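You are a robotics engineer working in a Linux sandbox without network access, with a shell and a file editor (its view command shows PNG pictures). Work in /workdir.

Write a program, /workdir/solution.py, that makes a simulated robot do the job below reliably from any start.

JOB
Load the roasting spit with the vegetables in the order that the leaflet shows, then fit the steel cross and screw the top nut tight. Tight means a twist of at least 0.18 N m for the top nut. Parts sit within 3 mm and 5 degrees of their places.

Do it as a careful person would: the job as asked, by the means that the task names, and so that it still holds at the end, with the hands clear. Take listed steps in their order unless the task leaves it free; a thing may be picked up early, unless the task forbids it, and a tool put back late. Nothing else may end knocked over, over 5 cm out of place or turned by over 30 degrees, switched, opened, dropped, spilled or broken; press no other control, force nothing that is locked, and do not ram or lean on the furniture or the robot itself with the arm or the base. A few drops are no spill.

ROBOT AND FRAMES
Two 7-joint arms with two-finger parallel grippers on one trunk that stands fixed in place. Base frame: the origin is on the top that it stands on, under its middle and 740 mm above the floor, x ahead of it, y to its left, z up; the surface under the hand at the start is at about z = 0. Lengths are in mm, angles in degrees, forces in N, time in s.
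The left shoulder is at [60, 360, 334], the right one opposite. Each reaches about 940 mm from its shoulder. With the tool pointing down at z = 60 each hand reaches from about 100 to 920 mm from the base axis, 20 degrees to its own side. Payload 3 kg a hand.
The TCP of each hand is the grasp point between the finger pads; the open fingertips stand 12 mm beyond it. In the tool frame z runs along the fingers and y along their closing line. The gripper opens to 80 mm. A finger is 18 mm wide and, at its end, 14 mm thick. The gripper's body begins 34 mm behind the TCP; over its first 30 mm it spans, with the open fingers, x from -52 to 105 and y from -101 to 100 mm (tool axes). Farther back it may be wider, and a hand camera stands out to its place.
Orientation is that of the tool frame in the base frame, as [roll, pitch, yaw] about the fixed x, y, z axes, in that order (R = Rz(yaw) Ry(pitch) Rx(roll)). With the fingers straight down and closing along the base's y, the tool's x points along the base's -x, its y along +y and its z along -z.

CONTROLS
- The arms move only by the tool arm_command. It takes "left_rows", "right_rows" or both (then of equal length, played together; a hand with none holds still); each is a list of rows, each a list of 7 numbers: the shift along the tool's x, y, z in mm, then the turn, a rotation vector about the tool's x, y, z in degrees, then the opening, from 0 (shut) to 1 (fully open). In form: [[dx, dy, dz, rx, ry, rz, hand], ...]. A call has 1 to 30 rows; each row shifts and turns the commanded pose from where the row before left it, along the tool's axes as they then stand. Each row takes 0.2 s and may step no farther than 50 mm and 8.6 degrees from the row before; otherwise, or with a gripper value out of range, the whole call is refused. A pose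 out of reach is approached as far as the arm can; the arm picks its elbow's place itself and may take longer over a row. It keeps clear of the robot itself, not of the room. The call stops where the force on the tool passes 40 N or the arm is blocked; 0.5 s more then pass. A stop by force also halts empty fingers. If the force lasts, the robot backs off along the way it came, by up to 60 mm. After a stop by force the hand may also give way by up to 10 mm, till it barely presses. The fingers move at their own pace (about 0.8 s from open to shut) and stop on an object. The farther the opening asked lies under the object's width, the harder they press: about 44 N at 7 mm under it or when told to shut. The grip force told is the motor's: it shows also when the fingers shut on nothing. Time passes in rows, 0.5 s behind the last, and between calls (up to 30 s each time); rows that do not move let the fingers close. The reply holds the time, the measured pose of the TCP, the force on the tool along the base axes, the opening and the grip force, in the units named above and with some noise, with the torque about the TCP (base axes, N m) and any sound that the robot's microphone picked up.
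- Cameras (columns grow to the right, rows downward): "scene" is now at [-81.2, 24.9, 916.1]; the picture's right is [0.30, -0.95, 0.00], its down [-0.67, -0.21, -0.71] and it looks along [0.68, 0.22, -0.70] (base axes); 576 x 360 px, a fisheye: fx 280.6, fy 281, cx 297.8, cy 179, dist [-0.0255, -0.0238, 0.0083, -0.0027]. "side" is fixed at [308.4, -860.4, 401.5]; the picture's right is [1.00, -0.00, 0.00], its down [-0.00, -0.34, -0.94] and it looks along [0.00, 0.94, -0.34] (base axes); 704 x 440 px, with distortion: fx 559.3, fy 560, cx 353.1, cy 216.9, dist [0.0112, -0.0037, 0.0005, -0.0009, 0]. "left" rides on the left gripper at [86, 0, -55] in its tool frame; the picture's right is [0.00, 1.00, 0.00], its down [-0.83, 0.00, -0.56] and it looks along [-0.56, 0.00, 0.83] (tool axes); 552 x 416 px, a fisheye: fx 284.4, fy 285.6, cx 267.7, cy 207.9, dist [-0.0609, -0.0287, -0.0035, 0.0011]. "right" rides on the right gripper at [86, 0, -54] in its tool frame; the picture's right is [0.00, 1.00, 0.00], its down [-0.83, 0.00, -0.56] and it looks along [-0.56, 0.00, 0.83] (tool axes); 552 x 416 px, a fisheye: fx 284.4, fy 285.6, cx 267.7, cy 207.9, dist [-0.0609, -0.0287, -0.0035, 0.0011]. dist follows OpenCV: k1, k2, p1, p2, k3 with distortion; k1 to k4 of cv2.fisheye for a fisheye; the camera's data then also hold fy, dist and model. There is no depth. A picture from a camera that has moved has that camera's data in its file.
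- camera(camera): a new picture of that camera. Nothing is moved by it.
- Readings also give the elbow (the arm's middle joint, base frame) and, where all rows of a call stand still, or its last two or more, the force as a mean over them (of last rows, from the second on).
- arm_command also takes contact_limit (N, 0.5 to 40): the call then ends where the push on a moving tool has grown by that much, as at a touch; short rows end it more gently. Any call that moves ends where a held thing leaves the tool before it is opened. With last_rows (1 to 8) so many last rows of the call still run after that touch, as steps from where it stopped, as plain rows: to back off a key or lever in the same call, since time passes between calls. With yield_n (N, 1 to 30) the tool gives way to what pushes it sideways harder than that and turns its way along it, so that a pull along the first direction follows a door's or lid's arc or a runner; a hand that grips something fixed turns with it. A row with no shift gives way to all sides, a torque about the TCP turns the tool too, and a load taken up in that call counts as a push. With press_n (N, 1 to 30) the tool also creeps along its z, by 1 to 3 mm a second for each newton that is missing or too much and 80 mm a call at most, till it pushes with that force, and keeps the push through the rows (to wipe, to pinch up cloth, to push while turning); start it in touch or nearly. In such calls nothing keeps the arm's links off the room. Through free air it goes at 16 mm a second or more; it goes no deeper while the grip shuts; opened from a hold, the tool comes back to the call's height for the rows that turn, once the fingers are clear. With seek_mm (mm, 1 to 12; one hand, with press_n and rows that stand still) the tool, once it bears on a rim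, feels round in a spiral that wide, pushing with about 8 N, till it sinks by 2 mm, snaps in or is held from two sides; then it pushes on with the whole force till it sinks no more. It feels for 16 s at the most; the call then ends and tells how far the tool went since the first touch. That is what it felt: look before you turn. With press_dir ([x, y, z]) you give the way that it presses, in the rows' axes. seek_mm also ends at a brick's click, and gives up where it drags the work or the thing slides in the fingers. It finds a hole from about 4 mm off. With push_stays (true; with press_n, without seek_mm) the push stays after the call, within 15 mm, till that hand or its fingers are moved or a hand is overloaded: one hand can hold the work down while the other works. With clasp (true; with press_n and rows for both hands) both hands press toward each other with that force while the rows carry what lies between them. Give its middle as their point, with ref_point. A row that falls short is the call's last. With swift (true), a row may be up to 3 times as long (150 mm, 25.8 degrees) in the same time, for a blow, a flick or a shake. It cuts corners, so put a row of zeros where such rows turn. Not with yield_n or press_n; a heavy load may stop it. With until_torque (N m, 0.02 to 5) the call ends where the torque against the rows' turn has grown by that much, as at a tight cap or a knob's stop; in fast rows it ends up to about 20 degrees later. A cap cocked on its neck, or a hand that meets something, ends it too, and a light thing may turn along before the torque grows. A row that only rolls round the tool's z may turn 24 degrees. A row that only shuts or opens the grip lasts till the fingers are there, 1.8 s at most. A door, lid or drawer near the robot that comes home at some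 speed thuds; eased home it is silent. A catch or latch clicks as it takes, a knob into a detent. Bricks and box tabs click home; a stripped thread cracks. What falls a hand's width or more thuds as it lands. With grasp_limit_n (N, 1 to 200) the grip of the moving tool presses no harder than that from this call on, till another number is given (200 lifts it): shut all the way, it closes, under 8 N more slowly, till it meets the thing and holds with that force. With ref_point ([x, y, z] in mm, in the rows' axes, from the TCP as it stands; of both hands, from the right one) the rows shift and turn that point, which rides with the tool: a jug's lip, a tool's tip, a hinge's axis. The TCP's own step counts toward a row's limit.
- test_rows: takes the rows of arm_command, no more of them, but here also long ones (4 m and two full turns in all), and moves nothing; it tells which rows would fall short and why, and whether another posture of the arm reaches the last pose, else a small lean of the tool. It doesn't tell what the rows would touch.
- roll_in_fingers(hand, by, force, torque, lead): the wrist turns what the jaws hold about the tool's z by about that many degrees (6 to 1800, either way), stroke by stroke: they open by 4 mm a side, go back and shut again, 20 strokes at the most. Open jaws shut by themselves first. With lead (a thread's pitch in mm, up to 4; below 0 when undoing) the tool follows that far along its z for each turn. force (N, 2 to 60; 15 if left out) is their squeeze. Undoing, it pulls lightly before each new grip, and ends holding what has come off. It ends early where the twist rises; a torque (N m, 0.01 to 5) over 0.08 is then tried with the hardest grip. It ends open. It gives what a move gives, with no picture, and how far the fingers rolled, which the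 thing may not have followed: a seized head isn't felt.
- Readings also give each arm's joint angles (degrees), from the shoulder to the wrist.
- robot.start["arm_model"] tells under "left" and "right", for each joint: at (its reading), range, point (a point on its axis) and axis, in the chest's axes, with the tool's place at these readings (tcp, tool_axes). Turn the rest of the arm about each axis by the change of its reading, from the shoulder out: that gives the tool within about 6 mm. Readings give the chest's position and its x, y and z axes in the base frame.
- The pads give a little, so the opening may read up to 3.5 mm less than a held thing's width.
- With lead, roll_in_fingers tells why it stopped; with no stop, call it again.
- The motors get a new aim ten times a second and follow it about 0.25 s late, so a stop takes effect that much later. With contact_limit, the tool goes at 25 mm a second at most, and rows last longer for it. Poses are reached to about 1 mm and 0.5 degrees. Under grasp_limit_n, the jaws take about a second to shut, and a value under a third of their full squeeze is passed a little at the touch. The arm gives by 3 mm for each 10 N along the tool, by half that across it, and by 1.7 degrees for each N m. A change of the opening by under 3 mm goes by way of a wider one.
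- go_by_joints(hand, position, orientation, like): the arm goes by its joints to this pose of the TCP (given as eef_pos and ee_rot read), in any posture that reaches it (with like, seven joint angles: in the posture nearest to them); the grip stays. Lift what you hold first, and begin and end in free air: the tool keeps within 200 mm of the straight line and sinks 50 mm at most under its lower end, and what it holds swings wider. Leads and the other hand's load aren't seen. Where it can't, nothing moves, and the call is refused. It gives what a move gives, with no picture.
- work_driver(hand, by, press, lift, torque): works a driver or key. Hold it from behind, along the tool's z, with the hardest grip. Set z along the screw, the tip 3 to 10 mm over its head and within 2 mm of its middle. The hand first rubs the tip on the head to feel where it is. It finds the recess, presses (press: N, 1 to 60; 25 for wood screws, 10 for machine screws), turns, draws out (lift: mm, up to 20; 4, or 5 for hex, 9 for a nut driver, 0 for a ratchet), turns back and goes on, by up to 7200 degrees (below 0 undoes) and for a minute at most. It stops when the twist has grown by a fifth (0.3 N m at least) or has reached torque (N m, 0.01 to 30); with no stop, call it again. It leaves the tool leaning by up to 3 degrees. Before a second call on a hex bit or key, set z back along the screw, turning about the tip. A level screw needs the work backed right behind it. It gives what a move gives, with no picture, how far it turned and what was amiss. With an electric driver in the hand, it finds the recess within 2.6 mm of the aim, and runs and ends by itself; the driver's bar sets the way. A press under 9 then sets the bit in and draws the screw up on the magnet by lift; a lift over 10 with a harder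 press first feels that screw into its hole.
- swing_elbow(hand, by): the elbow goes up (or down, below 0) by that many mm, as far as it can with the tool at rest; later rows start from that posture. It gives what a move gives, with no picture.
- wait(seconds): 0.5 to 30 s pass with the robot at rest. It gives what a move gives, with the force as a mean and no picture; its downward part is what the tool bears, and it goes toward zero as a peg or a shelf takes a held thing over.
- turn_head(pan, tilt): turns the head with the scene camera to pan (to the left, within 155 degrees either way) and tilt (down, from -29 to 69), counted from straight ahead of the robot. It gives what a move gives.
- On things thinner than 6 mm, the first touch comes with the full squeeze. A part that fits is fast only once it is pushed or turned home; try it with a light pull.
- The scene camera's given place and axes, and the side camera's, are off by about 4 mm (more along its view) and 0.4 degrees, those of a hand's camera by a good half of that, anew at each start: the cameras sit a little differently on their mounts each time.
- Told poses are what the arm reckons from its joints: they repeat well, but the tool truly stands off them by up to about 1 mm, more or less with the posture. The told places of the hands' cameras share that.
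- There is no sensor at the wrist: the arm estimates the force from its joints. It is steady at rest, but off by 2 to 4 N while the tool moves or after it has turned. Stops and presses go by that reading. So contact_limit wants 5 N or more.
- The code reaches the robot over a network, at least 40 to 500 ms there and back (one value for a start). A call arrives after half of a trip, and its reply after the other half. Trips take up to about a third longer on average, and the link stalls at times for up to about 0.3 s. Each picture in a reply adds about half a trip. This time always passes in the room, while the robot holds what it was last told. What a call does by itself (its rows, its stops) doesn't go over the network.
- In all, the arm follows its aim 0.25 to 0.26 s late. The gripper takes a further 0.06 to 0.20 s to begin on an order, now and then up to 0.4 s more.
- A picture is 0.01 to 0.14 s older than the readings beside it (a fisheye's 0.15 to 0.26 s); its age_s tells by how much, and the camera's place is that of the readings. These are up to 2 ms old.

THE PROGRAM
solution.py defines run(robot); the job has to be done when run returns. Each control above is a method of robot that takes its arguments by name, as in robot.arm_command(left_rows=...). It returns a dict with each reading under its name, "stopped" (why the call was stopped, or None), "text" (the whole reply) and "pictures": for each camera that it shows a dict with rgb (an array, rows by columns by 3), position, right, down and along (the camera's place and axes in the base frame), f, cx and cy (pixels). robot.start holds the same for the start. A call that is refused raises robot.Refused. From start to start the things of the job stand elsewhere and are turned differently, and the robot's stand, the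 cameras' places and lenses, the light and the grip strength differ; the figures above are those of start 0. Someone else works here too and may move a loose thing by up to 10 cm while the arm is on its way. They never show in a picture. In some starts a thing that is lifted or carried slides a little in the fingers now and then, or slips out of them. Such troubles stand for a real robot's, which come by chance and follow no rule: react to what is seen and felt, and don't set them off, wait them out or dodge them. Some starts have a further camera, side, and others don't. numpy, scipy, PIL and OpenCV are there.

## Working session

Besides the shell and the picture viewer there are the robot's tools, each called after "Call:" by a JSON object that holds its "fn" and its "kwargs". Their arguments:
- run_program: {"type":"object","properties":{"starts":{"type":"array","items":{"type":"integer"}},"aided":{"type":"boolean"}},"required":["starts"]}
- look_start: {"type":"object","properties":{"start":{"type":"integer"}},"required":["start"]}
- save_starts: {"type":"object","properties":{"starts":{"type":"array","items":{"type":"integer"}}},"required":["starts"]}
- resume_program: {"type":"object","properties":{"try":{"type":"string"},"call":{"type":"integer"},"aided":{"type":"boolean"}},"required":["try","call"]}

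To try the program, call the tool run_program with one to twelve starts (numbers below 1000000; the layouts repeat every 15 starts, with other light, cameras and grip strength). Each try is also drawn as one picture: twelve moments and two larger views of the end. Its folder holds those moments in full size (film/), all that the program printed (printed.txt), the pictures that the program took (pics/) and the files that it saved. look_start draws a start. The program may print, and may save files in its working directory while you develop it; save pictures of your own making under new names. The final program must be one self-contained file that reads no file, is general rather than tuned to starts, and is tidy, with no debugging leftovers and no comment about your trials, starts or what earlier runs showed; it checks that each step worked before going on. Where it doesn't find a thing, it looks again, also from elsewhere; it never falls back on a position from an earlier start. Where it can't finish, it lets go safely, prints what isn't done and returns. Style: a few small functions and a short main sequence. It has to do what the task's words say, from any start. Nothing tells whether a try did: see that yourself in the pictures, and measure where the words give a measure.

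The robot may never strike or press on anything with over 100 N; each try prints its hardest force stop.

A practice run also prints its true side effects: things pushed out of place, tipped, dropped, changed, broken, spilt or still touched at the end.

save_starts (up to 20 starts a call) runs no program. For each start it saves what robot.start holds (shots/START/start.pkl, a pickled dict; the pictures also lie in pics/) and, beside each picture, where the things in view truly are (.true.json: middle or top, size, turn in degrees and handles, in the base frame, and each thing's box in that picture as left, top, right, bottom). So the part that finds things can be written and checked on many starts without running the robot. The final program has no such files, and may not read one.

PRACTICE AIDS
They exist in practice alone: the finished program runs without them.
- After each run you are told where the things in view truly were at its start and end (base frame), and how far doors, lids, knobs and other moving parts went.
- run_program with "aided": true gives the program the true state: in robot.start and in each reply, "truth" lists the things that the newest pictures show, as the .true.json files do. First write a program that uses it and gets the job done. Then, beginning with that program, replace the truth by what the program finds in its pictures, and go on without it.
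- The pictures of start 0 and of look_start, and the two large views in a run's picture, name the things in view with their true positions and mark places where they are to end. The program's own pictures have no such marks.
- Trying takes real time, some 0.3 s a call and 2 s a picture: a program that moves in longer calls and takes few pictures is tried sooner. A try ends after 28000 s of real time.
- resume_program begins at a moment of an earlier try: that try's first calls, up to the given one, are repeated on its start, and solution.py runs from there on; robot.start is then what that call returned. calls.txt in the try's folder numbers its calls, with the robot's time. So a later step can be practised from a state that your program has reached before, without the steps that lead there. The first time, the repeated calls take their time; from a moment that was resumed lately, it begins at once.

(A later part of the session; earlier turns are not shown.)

```bash
cd /workdir && wc -l src/*.py && cat mk.sh && cat src/b_hand.py
```

```text
  345 src/a_vision.py
  334 src/b_hand.py
  204 src/c_table.py
  277 src/d_job.py
 1160 total
#!/bin/sh
cd /workdir; cat src/a_vision.py src/b_hand.py src/c_table.py src/d_job.py $* dev/log.py > solution.py; python -m py_compile solution.py


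# ---------------------------------------------------------------- moving

class Setback(Exception):
    """A step did not work and is to be tried again."""


class Stuck(Exception):
    """The job cannot go on."""


class Hand:
    """One arm. It keeps count of its commanded pose, since rows are steps from that pose."""

    DOWN = np.diag([-1.0, 1, -1])
    CAMERA = np.array([-85.7, 0, 55])
    FINGER = np.array([[(-9, 0, -12), (9, 14, 34)], [(-11, 0, 10), (11, 28, 34)]])      # boxes round one half of the hand
    BODY = np.array([[(-20, 0, 34), (20, 101, 100)], [(-31, 0, 43), (31, 101, 100)],
                     [(-115, 0, 50), (52, 20, 95)], [(-50, 0, 100), (50, 50, 295)]])
    WRIST_RADIUS = 85

    def __init__(self, robot, side, table):
        self.robot, self.side, self.table, self.reply = robot, side, table, robot.start
        self.mirror = 1 if side == 'right' else -1
        self.shoulder = np.add(robot.start['chest position'], robot.start['arm_model'][side]['point'][0])
        table.trunk.append(rod(92, 0, 400, at=self.shoulder[:2]))
        self.pose = self.measured()
        self.opening = self.reading('gripper_width')
        self.camera_error = pose()
        self.pan = None     # the pan's pose as this arm reckons it
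        self.load = None    # the thing in the fingers
        self.held = None    # its pose in the hand's frame
        self.grasp = None   # the pose at which the hand took it
        self.blocked = []   # poses that the arm stopped short of

    def reading(self, name):
        return self.reply[f'{self.side}_{name}']

    def measured(self):
        tool = Rotation.from_euler('xyz', self.reading('ee_rot'), degrees=True).as_matrix()
        return self.unwound(pose_of(self.reading('eef_pos'), tool @ self.DOWN))

    def bearing(self, p):
        return np.angle(complex(*(p[:2] - self.shoulder[:2])), deg=True)

    def twist(self, p):
        """How far the wrist is turned from the middle of its range."""
        return p[YAW] - self.bearing(p) - 40 * self.mirror

    def unwound(self, p):
        """The same pose with the least twist."""
        return p - pose(0, 0, 0, 360 * round(self.twist(p) / 360))

    def wrist(self, p):
        up, outward = axes(p)[:, 2], np.r_[polar(1, self.bearing(p)), 0]
        across = outward - up * (up @ outward)
        return p[:3] + 207 * up - 88 * across / np.linalg.norm(across)

    def within_walls(self, p):
        corners = [(x, y, z) for box in [*self.FINGER + [0, 40, 0], *self.BODY] for x in box[:, X] for y in (-box[1, Y], box[1, Y]) for z in box[:, Z]]
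        return self.table.encloses(np.r_[placed(corners, p), self.wrist(p) + self.WRIST_RADIUS * np.r_[np.eye(3), -np.eye(3)]]).all()

    def reaches(self, p):
        """Whether the arm can come down on this pose with its elbow up, and clear of the walls."""
        wrist = self.wrist(p) - self.shoulder
        if np.hypot(*wrist[:2]) < 222 or np.linalg.norm(wrist) > 700 or wrist[Z] < 105 - self.shoulder[Z] or abs(self.twist(p)) > 128:
            return False
        lifted = complex(np.hypot(*wrist[:2]), wrist[Z] + self.lifted(p)[Z] - p[Z])
        elbow = 327 * np.cos(np.angle(lifted) + np.arccos(min((abs(lifted) ** 2 + 327 ** 2 - 393 ** 2) / (654 * abs(lifted)), 1)))
        to_the_left = elbow * wrist[Y] / lifted.real + 0.8 * max(330 - abs(lifted), 0)      # a folded arm turns its elbow out
        return self.table.encloses(self.shoulder + [[0, to_the_left + 85, 0]]).all() and self.within_walls(p)

    def room(self, p, points, opening):
        """The distance of each point from the hand and wrist at this pose."""
        boxes = np.r_[self.FINGER + [0, opening / 2, 0], self.BODY]
        local = axes(p).T @ (points - p[:3]).T
        local[Y] = abs(local[Y])
        room = np.linalg.norm(points - self.wrist(p), axis=1) - self.WRIST_RADIUS
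        near = (abs(local[X] + 30) < 125) & (local[Y] < 140) & (local[Z] > -50)
        gaps = local[:, near] - np.clip(local[:, near], boxes[:, 0, :, None], boxes[:, 1, :, None])
        room[near] = np.minimum(room[near], (gaps ** 2).sum(axis=1).min(axis=0) ** 0.5)
        return room

    def path(self, way, step, turn):
        """Poses from the present one through those of the way, on arcs round the shoulder."""
        path = [self.pose]
        for goal in way:
            start = path[-1]
            here, there = (complex(*(p[:2] - self.shoulder[:2])) for p in (start, goal))
            length = np.hypot(abs(np.log(there / here)) * max(abs(here), abs(there)), goal[Z] - start[Z])
            count = int(max(length / step, np.linalg.norm((goal - start)[3:]) / turn)) + 1
            for share in np.arange(1, count + 1) / count:
                spot = complex(*self.shoulder[:2]) + here * (there / here) ** share
                path.append(np.r_[spot.real, spot.imag, (start + (goal - start) * share)[2:]])
        return path

    def rows(self, path):
        tools = axes(np.array(path)) @ self.DOWN
        rows = [[*(before.T @ shift[:3]), *Rotation.from_matrix(before.T @ after).as_rotvec(degrees=True), min(self.opening / 80, 1)]
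                for shift, before, after in zip(np.diff(path, axis=0), tools, tools[1:])]
        return {f'{self.side}_rows': np.array(rows).tolist()}

    def can_go(self, *way):
        if any(np.linalg.norm(p - q) < 30 for q in self.blocked for p in self.path(way, 30, 15)[2:]):
            return False
        return 'fall short' not in self.robot.test_rows(**self.rows(self.path(way, 150, 45)))['text']

    def first_in_reach(self, poses):
        return next((p for p in itertools.islice(poses, 8) if self.can_go(*self.route(p), hover(p), self.lifted(hover(p)))), None)

    def take_reply(self, reply):
        """Bring the counted pose toward the measured one; tells whether the call ran to its end."""
        self.reply = reply
        arrived = not reply['stopped'] and 'out of reach' not in reply['text']
        error = self.measured() - self.pose
        self.pose = self.pose + error * np.where(arrived & (abs(error) < [2, 2, 2, 1, 1, 1]), 0.2, 1)
        if self.load:
            self.load.pose = joined(self.pose, self.held)
            if not self.feels(self.load.shape):
                self.load = None
                raise Setback('it slipped out of the fingers')
        return arrived

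    def try_move(self, *way, step=45, **options):
        way += way[-1:]
        while way:
            path = self.path(way, step, 7.5)
            path, way = path[:31], path[31:]
            reply = self.robot.arm_command(**self.rows(path), **options)
            self.pose = path[-1]
            if not self.take_reply(reply):
                return False
        return True

    def move(self, *way, **options):
        if not self.try_move(*way, **options):
            self.blocked.append(way[-1])
            raise (Setback if len(self.blocked) < 6 else Stuck)(f'the {self.side} arm stopped short')

    def feel_way(self, goal, slack):
        """Go gently toward the goal till something is in the way; tells whether the hand got within slack of it."""
        while True:
            start = self.pose
            self.try_move(goal, step=3, contact_limit=9)
            if np.linalg.norm((goal - self.pose)[:3]) < slack:
                return True
            if np.linalg.norm((start - self.pose)[:3]) < 3:
                return False

    def press(self, force, **options):
        self.try_move(self.pose, press_n=force, press_dir=(-axes(self.pose)[2] @ self.DOWN).tolist(), **options)

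    def lifted(self, p):
        """The same pose, high enough for the hand and its load to clear everything on the table."""
        hang = np.linalg.norm(self.held[:3]) + self.load.shape.height / 2 - 30 if self.load else 0
        return raised(p, max(SAFE + max(hang, 2 * abs(p[TILT]) - 60, 0) - p[Z], 0))

    def route(self, goal):
        """Up, across and down; where that is too tight, the hand turns over the middle of the table."""
        way = [self.lifted(self.pose), self.lifted(goal)]
        across = self.path(way, 50, 15)[len(self.path(way[:1], 50, 15)):-1]
        if self.table.pan is not None and not self.table.has_room(self, *across):
            way[1:1] = [pose(430, self.table.pan[Y] - 100 * self.mirror, *p[2:]) for p in way]
        return way + [goal]

    def travel(self, goal):
        """Go in stages, shorter ones where a drifting elbow would soon meet a wall."""
        roomy = self.table.walls and self.table.encloses(self.shoulder + [[0, 280, 0]]).all()
        for stage in self.path(self.route(goal), 300, 360 if roomy else 60):
            if abs(stage - self.pose).max() > 1:
                self.move(stage, step=45 if stage[Z] > SAFE - 5 else 28)
                self.right_elbow()

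    def right_elbow(self):
        """Undo the sideways drift of the elbow that rows bring about, and a flip of the wrist."""
        base, shoulder, drift, elbow, forearm, wrist, flange = self.reading('joint angles')
        flip = 180 * round(forearm / 240)
        if (abs(drift) > 12 or flip) and self.pose[Z] > self.lifted(self.pose)[Z] - 5 and abs(self.pose[TILT]) < 45:
            like = [(base + drift + 180) % 360 - 180, shoulder * np.cos(np.radians(drift)), 0, elbow,
                    forearm - flip, -wrist if flip else wrist, flange + flip]
            if (abs(drift) > 70 or flip) and self.pose[Z] < 400:    # the hand dips on a long way by the joints
                self.try_move(raised(self.pose, 100))
            with contextlib.suppress(self.robot.Refused):
                self.take_reply(self.robot.go_by_joints(
                    hand=self.side, position=self.reading('eef_pos'), orientation=self.reading('ee_rot'), like=like))

    def back_off(self):
        if not self.load and not self.opening:
            self.grip(self.reading('gripper_width') + PLAY)
        self.travel(self.lifted(self.pose))

    def park(self):
        self.travel(pose(self.shoulder[X] + 450, self.shoulder[Y], 730, 0, 20))

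    def grip(self, opening):
        self.opening = opening
        self.take_reply(self.robot.arm_command(**self.rows([self.pose] * 2)))

    def feels(self, shape):
        return 0.85 * shape.width - 2 < self.reading('gripper_width') < shape.width + 3

    def take(self, thing, grasp):
        self.move(hover(grasp), hover(grasp, 40))
        if not self.feel_way(grasp, 7):
            raise Setback('something is in the way of the fingers')
        self.grip(0)
        if not self.feels(thing.shape):
            raise Setback('the fingers missed it')
        self.load, self.held, self.grasp = thing, squared(joined(inverse(self.measured()), thing.pose), thing.shape), grasp
        thing.lost = thing.taken = True
        note('load', self.held)
        if thing.shape in RODS and not tipped(thing.pose):    # plumb, it comes off the rack without binding
            foot = joined(thing.pose, pose(0, 0, -thing.shape.height / 2))
            self.move(self.unwound(joined(pose(*foot[:4]), joined(inverse(foot), grasp))))

    def let_go(self):
        self.load = None
        if not self.opening:
            self.grip(self.reading('gripper_width') + PLAY)
        self.move(hover(self.pose), step=25)

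    def set_down(self, goal):
        self.travel(raised(goal, 60))
        if not self.feel_way(goal, 18):
            raise Setback('something is in the way where it was to be set down')
        self.load.lost = False
        self.let_go()

    def lower(self, goal, seek):
        """Lower the load to the goal, feeling for the hole where it bears on a rim."""
        for _ in range(3):
            if self.feel_way(goal, 18 if self.load.shape in RODS + VEGETABLES else 3):
                return
            rim = self.pose[Z]
            self.press(8, seek_mm=seek)
            if self.pose[Z] > rim - 1:
                break
            goal = pose(*self.pose[:2], min(goal[Z], self.pose[Z]), *goal[3:])
        raise Setback('it does not go home')

    def tighten(self):
        self.press(6)
        self.load, self.opening = None, NUT.width + PLAY
        for _ in range(5):
            self.take_reply(self.robot.roll_in_fingers(hand=self.side, by=1080, force=20, torque=0.3, lead=1.25))
            if 'rose to the torque' in self.reply['text']:
                return
            if self.reading('gripper_width') < NUT.width / 2:
                raise Setback('it fell off the post')
        raise Stuck('the nut does not get tight')

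    def slid(self, slides):
        """The poses of the load after each of some shifts and turns in the fingers."""
        return np.c_[placed([self.held[:3]], slides)[:, 0], (self.held + slides)[:, 3:]]

    def load_has_slid(self, picture):
        """Whether the load shows clearly better elsewhere in the fingers than where it was; takes note of that."""
        slides = around(pose(), (X, 8, 1), (Z, 14, 1), (TILT, 25, 1))
        if self.load.shape.period:
            slides = np.r_[slides, around(pose(), (X, 3, 1), (Z, 5, 1), (TILT, 4, 1), (YAW, 10, 1))]
        scores = picture.within(self.measured()).match(self.load.shape, self.slid(slides))
        slid = scores.max() > scores[(abs(slides) < pose(3, 1, 3, 2, 5, 1)).all(axis=1)].max() + 0.1
        note('held', self.load.shape.name, self.held, slides[scores.argmax()], scores.max(), slid)
        if slid:
            self.held = self.slid(slides)[scores.argmax()]
        return slid

    def show_rod(self, other):
        """Hold a rod upright before the other hand's camera, which sees how far it has swung in the fingers."""
        show = self.lifted(self.unwound(pose(450, -50 * self.mirror, 0, 180 * (self.held[TILT] > 0), -self.held[TILT])))
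        if self.can_go(*self.route(show)):
            self.travel(show)
            try:
                other.travel(pose(450, 170 * self.mirror, show[Z] + 100, -90 * self.mirror, 30))
                picture = other.look().within(self.measured())
            finally:
                other.park()
            slides = around(pose(), (X, 1, 1), (Z, 1, 1), (TILT, 25, 0.25))
            scores = picture.match(self.load.shape, self.slid(slides))
            note('SHOWN', self.held, slides[scores.argmax()], scores.max())
            if scores.max() > 0.28:
                self.held = self.slid(slides)[scores.argmax()]

    def look(self):
        picture = Picture(self.robot.camera(camera=self.side)['pictures'][self.side])
        return picture.moved(placed([self.CAMERA], self.measured())[0], picture.axes).corrected(self.camera_error)

    def view(self, spot, yaw, tilt, aside=0, above=0):
        """The pose from which the camera has a spot of the table in the clear part of its picture."""
        p = raised(self.lifted(pose(0, 0, 0, yaw, tilt)), above)
        camera = placed([self.CAMERA], p)[0]
        p[:2] = spot[:2] - camera[:2] - polar(camera[Z] * np.tan(np.radians(tilt + 21)), yaw) + polar(aside, yaw + 90)
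        return self.unwound(p)


def hover(p, by=60):
    return p + pose(*axes(p)[:, 2] * by)


def holds(shape):
    """The poses that a thing can have in the hand's frame when it is taken."""
    hands = [pose(0, 0, shape.pinch, 0, tilt) for tilt in (-80, -64, -54, -46, -40, -32, -24, -12, 0, 20, 30, 40, 60, 80)]
    hands += [pose(0, 0, along, 0, tilt) for along in (40, 20, 0) for tilt in (-80, -64, 60, 80) if shape in RODS]
    hands += [pose(0, 0, 0, 0, 0, 90)] if shape in VEGETABLES else []
    return [inverse(hover(p, 5)) for p in hands]


def lean(held):
    """The least tilt at which a thing in this hold can be set on the table."""
    return np.clip(-held[TILT], -50, 26) + held[TILT]


def can_stand(shape, held):
    return shape not in RODS and abs(lean(held)) + abs(held[ROLL]) < 17


def approaches(thing, held):
    """The poses of a hand that holds a thing in this way, each with a measure of how far askew it is."""
    if abs(held[ROLL]) > 45 and tipped(thing.pose):     # a vegetable held crosswise is only shifted, so any approach will do
        yaw = np.angle(complex(*axes(thing.pose)[:2, 2]), deg=True)
        return [(hover(pose(*thing.pose[:3], yaw + turn, tilt), 5), abs((turn + 45) % 90 - 45) / 30 + abs(tilt) / 200)
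                for turn in range(0, 360, 10) for tilt in (-50, -40, -25, 0, 25)]
    return [(joined(joined(thing.pose, pose(0, 0, 0, spin, 0, flip)), inverse(held)), 0)
            for spin in range(0, 360, thing.shape.period or 15) for flip in (0, 180)]


def squared(p, shape):
    """The pose of a thing in the hand once the fingers have centred it."""
    up = axes(p)[:, 2]
    if abs(up[Y]) > 0.25 and shape in VEGETABLES:
        return pose(p[X], 0, p[Z], 0, 0, 90)
    tilted = pose(p[X], 0, p[Z], 0, np.degrees(np.arctan(-up[X] / up[Z])))
    return joined(tilted, pose(0, 0, 0, (joined(inverse(tilted), p)[YAW] + 45) % 90 - 45 if shape.period else 0))
```

```bash
cd /workdir && cat src/c_table.py
```

```text
# ---------------------------------------------------------------- what is on the table

STOCK = {BOARD: 1, RACK: 1, SLEEVE: 1, SKEWER: 4, POTATO: 4, CARROT: 4, ONION: 4, CROSS: 1, NUT: 1}
NOWHERE = pose(-9999)
RACK_SLOTS = {SLEEVE: ([82], 34), SKEWER: ([-85, -45, -5, 35], 6)}     # places along the rack, height of the foot


@dataclass(eq=False)
class Thing:
    shape: Shape
    pose: np.ndarray
    lost: bool = False      # not seen at that pose any more
    taken: bool = False     # it has been in the fingers
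    pictures: list = None   # the last close pictures of it

    def points(self):
        return placed(np.concatenate(self.shape.pieces)[1::4], self.pose)


def mouth(shape):
    """The height at which the foot of a part meets the spit."""
    return SOCKET_TOP if shape is SKEWER else SKEWER_TOP if shape in VEGETABLES else POST_TOP


class Table:
    """The pan, the parts fitted to it (in the pan's frame) and the loose things, as last seen."""

    def __init__(self):
        self.pan, self.walls, self.fitted = None, None, []
        self.loose = [Thing(shape, NOWHERE, lost=True) for shape, count in STOCK.items() for _ in range(count)]
        self.trunk = [rod(45, 0, 400)]
        self.tried = []     # hand poses already used for the present part

    def all(self, *shapes, lost=(False, True)):
        return [thing for thing in self.loose if thing.shape in shapes and thing.lost in lost]

    def known(self, *shapes):
        return self.all(*shapes, lost=[False])

    def missing(self, shape):
        return self.all(shape, lost=[True])

    def spit(self):
        """The shape of the pan with what shows of its load from above."""
        tops = {tuple(socket): [ring] for socket, ring in zip(SOCKETS, PAN.pieces[1:])}
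        for part in self.fitted:
            if part.shape in VEGETABLES:
                tops[tuple(part.pose[:2])] = [placed(piece, part.pose) for piece in part.shape.pieces[:2]]
        return replace(PAN, pieces=sum(tops.values(), PAN.pieces[:1] + [POST] * (not self.fitted)))

    def level(self, points):
        """The height of the surface under each point."""
        level = np.where(apart(points, self.pan) < PAN.width / 2, PAN_FLOOR, 0.0)
        for thing in self.all(BOARD, RACK):
            inside = abs(placed(points[:, :3], inverse(thing.pose))) < thing.shape.pieces[0].max(axis=0)
            level[inside[:, X] & inside[:, Y]] = thing.shape.height
        return level

    def standing(self, shape, centre, reach):
        """The poses round the centre in which a thing may stand, and the coordinates that one picture tells."""
        step = reach / (45 if shape in (BOARD, RACK) else 75)
        poses = around(pose(*centre[:2]), (X, reach, step), (Y, reach, step), (YAW, shape.period / 2, 4))
        poses[:, Z] = self.level(poses) + shape.height / 2 if shape not in (BOARD, RACK) else shape.height / 2
        return poses, range(6) if shape is CROSS else (X, Y, YAW)

    def racked(self, shape, centre, reach):
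        slots, foot = RACK_SLOTS[shape]
        feet = [joined(rack.pose, pose(x, 0, foot - RACK.height / 2)) for rack in self.all(RACK) for x in np.outer(slots, (1, -1)).flat]
        poses = np.reshape([around(p, (Y, 2, 1), (X, 2, 1), (TILT, 2, 1), (ROLL, 2, 1)) for p in feet if apart(p, centre) < 2 * reach], (-1, 6))
        return np.c_[placed([[0, 0, shape.height / 2]], poses)[:, 0], poses[:, 3:]] if len(poses) else poses, (TILT, ROLL)

    def lying(self, shape, centre, reach):
        across, along, turn = (2, 12, 2.5) if shape in RODS else (3, 3, 15)
        poses = alongside(pose(*centre[:2], 0, 0, 0, 90), (X, reach, across), (Y, reach, along), (YAW, 90, turn))
        poses = poses[apart(poses, centre) < reach]
        poses[:, Z] = self.level(poses) + shape.width / 2
        return poses, (X, Y, YAW)

    def find_pan(self, picture):
        """Find the pan and the leaflet behind it in a picture of the whole table."""
        for self.pan in find([picture], replace(PAN, least=0.6), (around(pose(300, 100), (X, 210, 5), (Y, 500, 5), (YAW, 45, 5)), (X, Y, YAW))):
            self.walls = 736, self.pan[Y] + 555, self.pan[Y] - 700
            behind = around(pose(610, self.pan[Y] + 40, 127, 0, 55), (X, 60, 5), (Y, 150, 5), (YAW, 8, 2), (TILT, 8, 2))
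            self.loose += [Thing(EASEL, p) for p in find([picture], LEAFLET, (behind, (X, Y, YAW, TILT)))]
        return self.pan is not None

    def update(self, picture, centre, reach, first=False):
        """Find anew the things round the centre, and those that are missing."""
        astray = [thing.shape for thing in self.loose if thing.lost and not first or thing.taken or tipped(thing.pose)]
        for thing in self.loose:
            thing.lost |= apart(thing.pose, centre) + thing.shape.radius < reach and picture.shows(thing.points())
        for shape in filter(self.missing, STOCK):
            missing, rests = self.missing(shape), [self.racked if shape in RODS else self.standing]
            if shape in astray and shape in RODS + VEGETABLES:
                rests += [self.standing] * (shape is SLEEVE) + [self.lying]
            guesses = [self.likely(picture, shape, *rest(shape, centre, reach)) for rest in rests]
            found = find([self.unexplained(picture) if shape in astray and shape in RODS else picture], shape, *guesses, most=len(missing))
            for p, thing in zip(*linear_sum_assignment(np.reshape([apart(p, t.pose) ** 0.5 for p in found for t in missing], (-1, len(missing))))):
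                missing[thing].pose, missing[thing].lost = found[p], False

    def pinpoint(self, thing, pictures):
        """Fix the pose of a thing with close pictures from two or more sides."""
        shape, p, free = thing.shape, thing.pose, (X, Y, Z, YAW, ROLL)
        if shape in RODS and tipped(p):
            guesses = [(alongside(pose(*p[:2], 27, p[YAW], 0, 90), (X, 24, 2), (Z, 24, 3), (YAW, 12, 2), (ROLL, 21, 3)), free)]
            for _ in range(3):
                guesses = [(alongside(line, (X, 3, 1), (Y, 16, 4), (Z, 6, 2), (YAW, 2, 1), (ROLL, 6, 1.5)), free)
                           for guess in guesses for line, _ in fits(pictures, shape, *guess)[:1]]
        elif shape is SKEWER:
            guesses = [(self.racked(shape, p, 10)[0], (X, Y, TILT, ROLL))]
        elif shape is SLEEVE:
            guesses = [(around(pose(*p[:4]), (X, 9, 1), (Y, 9, 1), (TILT, 2, 1), (ROLL, 2, 1)), (X, Y, TILT, ROLL))]
        elif shape in VEGETABLES:
            guesses = [(around(pose(*p[:4]), (X, 6, 1), (Y, 6, 1), (Z, 10, 2)), (X, Y, Z))]
            for ball, _ in fits(pictures, shape, around(pose(*p[:4], 0, 90), (X, 8, 2), (Y, 8, 2), (Z, 9, 3), (YAW, 90, 30)), free):
                guesses.append((around(pose(*ball[:4], 0, 55), (X, 2, 1.5), (Y, 2, 1.5), (Z, 2, 2), (YAW, 180, 6), (ROLL, 35, 5)), free))
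        elif shape is CROSS:
            guesses = [(around(p, (X, 6, 1), (Y, 6, 1), (Z, 10, 2)), range(6))]
        else:
            guesses = [(around(p, (X, 6, 1), (Y, 6, 1)), (X, Y))]
        found = find(pictures, shape, *guesses)
        thing.pose, thing.lost = (found[0], False) if found else (p, True)

    def unexplained(self, picture, but=None):
        """The picture without the edges of what is known, which could pass for those of a fallen rod."""
        clouds = [placed(piece, self.pan) for piece in PAN.pieces + [POST, round_body((94, PAN_FLOOR)), round_body((98, 0))]]
        clouds += [placed(part.points(), self.pan) for part in self.fitted]
        for thing in self.known(*STOCK):
            pieces = np.split(thing.shape.pieces[0], 2) if thing.shape in (BOARD, RACK) else thing.shape.pieces
            clouds += [placed(piece, thing.pose) for piece in pieces if thing is not but]
        return picture.without(clouds, self.trunk + [thing.points() for thing in self.all(EASEL)])

    def likely(self, picture, shape, poses, free):
        """Leave out the poses that are taken, hidden, off the work place or without the shape's colour, and rods seen end-on."""
        taken = [thing.pose for thing in self.known(shape, SLEEVE, CROSS)] + [joined(self.pan, pose(*at)) for at in SOCKETS + [(0, 0)]]
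        for sight in (joined(self.pan, part.pose)[:3] - picture.position for part in self.fitted if part.shape is shape):
            taken.append(picture.position + sight * (PAN_FLOOR + shape.height / 2 - picture.position[Z]) / sight[Z])
        end_on = (apart(poses, picture.position) < 45) & (poses[:, ROLL] < 45) & (shape in RODS)
        poses = poses[(picture.coloured(shape, poses[:, :3]) > 0.3) & self.encloses(poses) & (poses[:, X] > 100) & ~end_on]
        return poses[np.min([apart(poses, p) for p in taken], axis=0) > 25], free

    def obstacles(self, but=None):
        """Clouds of points to keep clear of."""
        spit = PAN.pieces + [POST] + [part.points() for part in self.fitted]
        pegs = [placed(rod(4, 17, 49, at=(x, 0))[::10], rack.pose) for rack in self.all(RACK) for x in (-82, 82)]
        return [placed(points, self.pan) for points in spit] + [t.points() for t in self.loose if t is not but and t.pose[Z] < 150] + pegs + self.trunk

    def encloses(self, points):
        """Whether each point is in the work place: it has walls behind and on the left, and other things on the right."""
        back, left, right = self.walls
        return (points[:, X] < back) & (points[:, Y] < left) & ((points[:, Y] > right) | (points[:, Z] > 300))

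    def tries(self, p):
        return sum(np.linalg.norm(p - q) < 40 for q in self.tried)

    def has_room(self, hand, *poses):
        points = np.concatenate(self.obstacles())
        return all(hand.within_walls(p) and hand.room(p, points, opening).min() > 15 for p in poses for opening in (0, 80))

    def hand_poses(self, hand, thing, held, slack=0):
        """The poses at which a hand has room to hold a thing in this way, the best first."""
        clouds, opening, options = self.obstacles(but=thing), thing.shape.width + PLAY, []
        points, starts = np.concatenate(clouds), np.cumsum([0] + [len(cloud) for cloud in clouds[:-1]])
        for p, skew in approaches(thing, held):
            p = hand.unwound(p)
            if abs(p[ROLL]) < 17 + slack and abs(p[TILT] + 11) < (62 if p[Z] > 100 else 40) + slack and hand.reaches(p) and hand.within_walls(hover(p)):
                levels = self.level(placed([(x, y, 0) for x in (-11, 11) for y in (-28, 28)], p))
                lift = max(levels.max() + abs(axes(p)[2]) @ [9, opening / 2 + 14, 12] - 1 - p[Z], 0)      # the fingertips may just touch down
                p = raised(p, lift)
                room = np.minimum(*(hand.room(q, points, opening) for q in (p, hover(p))))
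                room[points[:, Z] < levels.max() + 1] = np.inf
                crowding = np.exp(-np.minimum.reduceat(room, starts) / 8).sum() + self.tries(p)
                if room.min() > 3 - slack / 2 and lift + abs(p[ROLL]) / 3 < 10 + slack / 2:
                    options.append((crowding + abs(hand.twist(p) + 20 * hand.mirror) / 400 + abs(p[ROLL]) / 15 + skew + np.ptp(levels) / 8, p))
        return [p for _, p in sorted(options, key=lambda option: option[0])]

    def adjusted(self, hand, thing, held, grasp):
        """A planned grasp, brought up to date with what was last seen."""
        grasps = [p for p in self.hand_poses(hand, thing, held, slack=5) if np.linalg.norm(p - grasp) < 30]
        if thing.lost or not grasps:
            raise Setback('things are not where they were seen before')
        return min(grasps, key=lambda p: np.linalg.norm(p - grasp))

    def seatings(self, hand, part, held):
        """The poses at which a hand can let go of a part on the spit, with the spike short of its palm."""
        seat = joined(self.pan, part.pose)
        short = max(mouth(part.shape) - 29 - joined(seat, inverse(held))[Z], 5 if part.shape is NUT else 0.5)
        if part.shape is NUT and abs(held[TILT]) > 6:
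            return []
        return self.hand_poses(hand, Thing(part.shape, raised(seat, short)), held)

    def free_spots(self, hand, thing):
        """Poses like that of the thing on level spots that have room for it, the nearest to the pan first."""
        spots = around(pose(*self.pan[:2], 0, *thing.pose[3:]), (X, 200, 28), (Y, 450, 28))
        spots = spots[(spots[:, X] > 180) & (apart(spots, hand.shoulder) > 240) & (apart(spots, hand.shoulder) < 720)]
        points, body = np.concatenate(self.obstacles()), thing.points() - thing.pose[:3]
        others = KDTree(points[(points[:, Z] > BOARD.height) | (self.level(points) != BOARD.height), :2])
        for spot in spots[np.argsort(apart(spots, self.pan))]:
            levels = self.level(body + spot[:3])
            untried = all(apart(spot, p) > 40 for p in self.tried)
            if untried and np.ptp(levels) == 0 and levels[0] <= BOARD.height and others.query(body[:, :2] + spot[:2])[0].min() > 15:
                yield raised(spot, levels[0] + max(-body[:, Z].min(), axes(spot)[2, 2] * thing.shape.height / 2))
```

```bash
cd /workdir && cat src/d_job.py
```

```text
# ---------------------------------------------------------------- looking round

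class Scout:
    """Finds the pan and the loose things with the cameras. One hand works at a time; the other is parked."""

    SPOTS = (20, 300), (20, -240), (0, 0), (-130, 130), (-130, -130), (150, 150), (150, -150), (0, 440), (0, -440)

    def __init__(self, robot):
        self.robot, self.table = robot, Table()
        self.hands = Hand(robot, 'left', self.table), Hand(robot, 'right', self.table)
        self.hand, self.parked = self.hands
        self.turns = itertools.cycle((0, 45, -45, 90, 20, -70))

    def use(self, hand):
        if hand is not self.hand:
            self.hand.park()
            self.hand, self.parked = hand, self.hand
        if hand.pan is not None and apart(hand.pan, self.table.pan) < 4:
            self.table.pan = hand.pan
        return hand

    def effort(self, hand, p):
        return abs(apart(p, hand.shoulder) - 450) + 100 * (hand is not self.hand)

    def get_bearings(self):
        for hand in self.hands:
            hand.park()
        self.spot_pan()
        for hand, spot in zip(self.hands, self.SPOTS):
            self.use(hand)
            self.measure_pan(calibrate=True)
            self.survey([hand], self.table.pan + pose(*spot), 0, first=True)

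    def look_from(self, views):
        """A picture from the first of the views that the arm reaches, or None."""
        hand = self.hand
        for view in views:
            if hand.reaches(view) and self.table.has_room(hand, view) and hand.can_go(*hand.route(view)):
                hand.travel(view)
                return hand.look()
        return None

    def spot_pan(self):
        """Find the pan and the leaflet behind it roughly, with the head's camera."""
        for pan, tilt in (10, 66), (40, 58), (-20, 58):
            self.robot.turn_head(pan=pan, tilt=tilt)
            self.robot.wait(seconds=0.5)
            if self.table.find_pan(Picture(self.robot.camera(camera='scene')['pictures']['scene'])):
                return
        raise Stuck('the pan is not to be seen')

    def measure_pan(self, calibrate=False):
        """Fit the pan to pictures from several sides and, to calibrate, the mount of the hand's camera too."""
        hand, table, spit = self.hand, self.table, self.table.spit()
        for _ in range(3):
            pictures = [self.look_from(hand.view(table.pan, hand.bearing(table.pan) + yaw, t, aside, above) for t in (tilt, -35, 20))
                        for yaw, tilt, aside, above in ((0, -15, 0, 150), (-65, 0, 50, 0), (60, 0, -50, 0), (140 * hand.mirror, 0, 0, 0))]
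            pictures = [picture for picture in pictures if picture]
            for pan in pictures and find(pictures[:1], spit, (around(table.pan, (X, 120, 4), (Y, 120, 4), (YAW, 45, 4)), (X, Y, YAW))):
                fit = calibrated(pictures, spit, pan, hand.measured()) if calibrate else np.r_[pan, pose()]
                fit, quality = refine(pictures, spit, fit, (X, Y, YAW), (4, 2.5, 1.5, 1.5))
                note('pan', fit, quality, len(pictures))
                if quality > (0.65 if calibrate else PAN.least):
                    table.pan = hand.pan = fit[:6]
                    hand.camera_error = hand.camera_error + fit[6:]
                    return
        raise Setback('the pan cannot be measured')

    def pan_has_moved(self, picture, leeway):
        """Measure the pan anew if it does not show where it was."""
        seen, quality = refine([picture], self.table.spit(), self.table.pan, (X, Y))
        note('pan check', seen - self.table.pan, quality)
        moved = quality < PAN.least / leeway ** 0.5 or apart(seen, self.table.pan) > 1.3 * leeway
        if moved:
            self.measure_pan()
        return moved

    def survey(self, hands, centre, turn, first=False):
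        """Look down on a part of the table with the first of the hands that can."""
        for hand in map(self.use, hands):
            picture = self.look_from(hand.view(centre, yaw, tilt, 0 if first else 80 * hand.mirror, 110)
                                     for yaw in (turn, hand.bearing(centre)) for tilt in (-20, 0, -35, 20))
            if picture:
                self.table.update(picture, centre, 260, first)
                return

    def search(self, shape, everywhere):
        """Look for the missing things of a kind where they were last and, if asked, all round the pan."""
        spots = [thing.pose for thing in self.table.missing(shape) if thing.pose[Z] > 0]
        for centre in spots + [self.table.pan + pose(*spot) for spot in self.SPOTS if everywhere]:
            if self.table.missing(shape):
                self.survey(sorted(self.hands, key=lambda hand: self.effort(hand, centre)), centre, next(self.turns))

    def look_aside(self, thing, grasp):
        """Find an upright thing and its neighbours anew, from beside the planned grasp."""
        hand = self.hand
        views = [hand.view(thing.pose, grasp[YAW] - turn, grasp[TILT], aside) for turn, aside in ((20, 80), (-20, -80), (50, 0), (-50, 0), (0, 0))]
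        thing.pictures = [self.look_from(views + [hand.lifted(hover(grasp))]) or hand.look()]
        self.table.update(thing.pictures[0], thing.pose, 130)

    def look_all_round(self, thing):
        """Make out how a thing lies that has tipped over."""
        hand = self.use(min(self.hands, key=lambda hand: self.effort(hand, thing.pose)))
        slants = (0, 15, 0), (60, 0, -140), (-60, 0, 140), (90, -25, -140), (-90, -25, 140), (180, -50, 0)
        pictures = (self.look_from(hand.view(thing.pose, hand.bearing(thing.pose) + side - turn, tilt, aside, above)
                                   for above in (-80, 0) for turn, tilt, aside in slants) for side in (-90, 0, 90, 180, 45, -45, 70, -70, 20, -20))
        thing.pictures = [self.table.unexplained(picture, but=thing) for picture in itertools.islice(filter(None, pictures), 4)]
        thing.lost = True
        if len(thing.pictures) > 1:
            self.table.pinpoint(thing, thing.pictures)
        note('inspected', thing.pose, thing.lost, len(thing.pictures))

    def is_seated(self, part):
        """Whether a part shows at its place; a thin skewer has to show from two sides."""
        seat, needed = joined(self.table.pan, part.pose), 2 if part.shape is SKEWER else 1
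        hands = map(self.use, (self.hand, self.parked))
        pictures = (self.look_from(hand.view(seat, yaw, tilt) for tilt in (0, -20, -35)) for hand in hands for yaw in hand.pose[YAW] + [0, 60, -60, 30])
        free, foot = (X, Y, TILT, ROLL) if part.shape is SKEWER else (X, Y, YAW), pose(0, 0, -part.shape.height / 2)
        for picture in itertools.islice(filter(None, pictures), 2 + needed):
            seen, quality = refine([picture], part.shape, seat, free, (6, 4, 2.5, 1.5))
            note('seated', part.shape.name, seen - seat, quality, picture.filled(part.shape, seen))
            needed -= quality > 0.32 and picture.filled(part.shape, seen) and apart(joined(seen, foot), seat) < 7
            if not needed:
                break
        return not needed


# ---------------------------------------------------------------- the job

def leaflet():
    """The parts in the leaflet's order, each at its place in the pan's frame."""
    def part(shape, at, foot):
        return Thing(shape, pose(*at, foot + shape.height / 2))

    parts = [part(SLEEVE, (0, 0), PAN_FLOOR)] + [part(SKEWER, socket, PAN_FLOOR) for socket in SOCKETS]
    for layer in range(3):
        for socket, stack in zip(SOCKETS, [(ONION, CARROT, POTATO), (POTATO, CARROT, ONION)] * 2):
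            parts.append(part(stack[layer], socket, SOCKET_TOP + sum(shape.height for shape in stack[:layer])))
    sleeve_top = PAN_FLOOR + SLEEVE.height
    return parts + [part(CROSS, (0, 0), sleeve_top), part(NUT, (0, 0), sleeve_top + CROSS.height)]


class Cook(Scout):
    """Fits the parts one by one. A part that cannot be fitted the way it was taken is first set down elsewhere."""

    def fit(self, part):
        table, thing, misses = self.table, None, 0
        table.tried = []
        for _ in range(30):
            try:
                self.hand.back_off()
                if self.hand.load:
                    thing, misses = self.hand.load, misses + 1
                    self.deliver(part, misses - 1)
                elif thing and apart(thing.pose, joined(table.pan, part.pose)) < 30 and self.is_seated(part):
                    table.loose.remove(thing)
                    table.fitted.append(part)
                    return
                else:
                    thing, misses = None, 0
                    self.pick(*self.choose(part))
            except Setback as setback:
                print(f'{part.shape.name}: {setback}')
        raise Stuck(f'the {part.shape.name} could not be fitted')

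    def ways(self, part):
        """The pairs of hand and hold with which a part can be fitted, and the other pairs."""
        ways = [], []
        for hand, held in itertools.product(self.hands, holds(part.shape)):
            ways[not self.table.seatings(hand, part, held)].append((hand, held))
        return ways

    def grasps(self, ways, things):
        """Grasps of the things in these ways, the easiest first."""
        def effort(option):
            (hand, held), thing = option
            return 20 * abs(held[TILT:]).sum() + self.effort(hand, thing.pose)

        for (hand, held), thing in sorted(itertools.product(ways, things), key=effort):
            yield from ((hand, thing, held, grasp) for grasp in self.table.hand_poses(hand, thing, held)[:3])

    def candidates(self, shape):
        """Groups of things of a kind: the upright ones, then each tipped one, then what a wider search brings."""
        for everywhere in False, True, True, True:
            self.search(shape, everywhere)
            yield [thing for thing in self.table.known(shape) if not tipped(thing.pose)]
            for thing in self.table.known(shape):
                if tipped(thing.pose):
                    self.look_all_round(thing)
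                    yield [] if thing.lost else [thing]
                thing.lost = True

    def choose(self, part):
        for things in filter(None, self.candidates(part.shape)):
            for ways in self.ways(part):
                for hand, thing, held, grasp in self.grasps(ways, things):
                    if self.table.tries(grasp) < 3 and self.use(hand).can_go(*hand.route(hover(grasp)), grasp, hand.lifted(grasp)):
                        return thing, held, grasp
        raise Stuck(f'no {part.shape.name} is to be found within reach')

    def pick(self, thing, held, grasp):
        """Close in on a thing with pictures from aside and one from just above it, and take it."""
        hand, table = self.hand, self.table
        note('PICK', thing.shape.name, hand.side, thing.pose, grasp, held)
        table.tried.append(grasp)
        hand.opening = thing.shape.width + PLAY
        if not tipped(thing.pose):
            self.look_aside(thing, grasp)
            grasp = table.adjusted(hand, thing, held, grasp)
        hand.travel(hover(grasp))
        table.pinpoint(thing, [hand.look()] + thing.pictures)
        note('pinpoint', thing.pose, thing.lost)
        hand.take(thing, table.adjusted(hand, thing, held, grasp))

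    def deliver(self, part, misses):
        """Fit the held part, or set it down where it can be taken in a better way."""
        hand = self.hand
        if part.shape in RODS and (misses > 1 or abs(hand.held[TILT]) > 20) and self.table.seatings(hand, part, hand.held):
            hand.show_rod(self.parked)
        seat = hand.first_in_reach(self.table.seatings(hand, part, hand.held))
        rest = hand.first_in_reach(self.rests(part)) if seat is None or misses > 3 else None
        if seat is not None and rest is None:
            self.insert(part, seat, misses)
        else:
            note('SET DOWN', rest)
            self.table.tried.append(hand.grasp if rest is None else rest)
            hand.set_down(self.table.tried[-1])

    def rests(self, part):
        """Poses at which the hand can set its load down so that it can be taken again and fitted, or at least stood up."""
        hand, shape, (ways, others) = self.hand, part.shape, self.ways(part)
        righting = [way for way in others if can_stand(shape, way[1])]
        options = [(hand.pose[YAW] + turn, lean(hand.held), ways) for turn in (0, 120, 240) if can_stand(shape, hand.held)]
        options += [(yaw, 90, ways + righting) for yaw in (0, 90, 45, 135) if shape in RODS + VEGETABLES]
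        for yaw, tilt, next_ways in options:
            next_ways = [way for way in next_ways if abs(tilt) - abs(way[1][TILT]) < 55]
            for spot in itertools.islice(self.table.free_spots(hand, Thing(shape, pose(0, 0, 0, yaw, tilt))), 90):
                if any(self.grasps(next_ways, [Thing(shape, spot)])):
                    yield from self.table.hand_poses(hand, Thing(shape, spot), hand.held)[:1]

    def insert(self, part, goal, misses):
        hand = self.hand
        note('INSERT', part.shape.name, hand.side, goal, hand.held)
        foot = joined(joined(goal, hand.held), pose(0, 0, -part.shape.height / 2))
        hand.travel(raised(goal, mouth(part.shape) + 23 - foot[Z]))
        picture = hand.look()
        if part.shape not in RODS and hand.load_has_slid(picture) or self.pan_has_moved(picture, 1 + misses / 2 + abs(goal[TILT]) / 50):
            return
        self.table.tried.append(goal)
        hand.lower(goal, seek=min(4 + 2 * misses, 10))
        if part.shape is NUT:
            hand.tighten()
        hand.let_go()

    def clear_hands(self):
        hand = self.hand
        with contextlib.suppress(Setback, Stuck, self.robot.Refused):
            if hand.load:
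                hand.set_down(hand.grasp)
        with contextlib.suppress(Setback, Stuck, self.robot.Refused):
            if hand.load:
                hand.let_go()
            hand.park()


def run(robot):
    cook, parts = Cook(robot), leaflet()
    try:
        cook.get_bearings()
        for part in parts:
            cook.fit(part)
        print('Done: the spit is loaded and its nut is tight.')
    except (Setback, Stuck, robot.Refused) as trouble:
        print(f'Stopped: {trouble}. Not fitted:', ', '.join(part.shape.name for part in parts[len(cook.table.fitted):]))
    cook.clear_hands()
```

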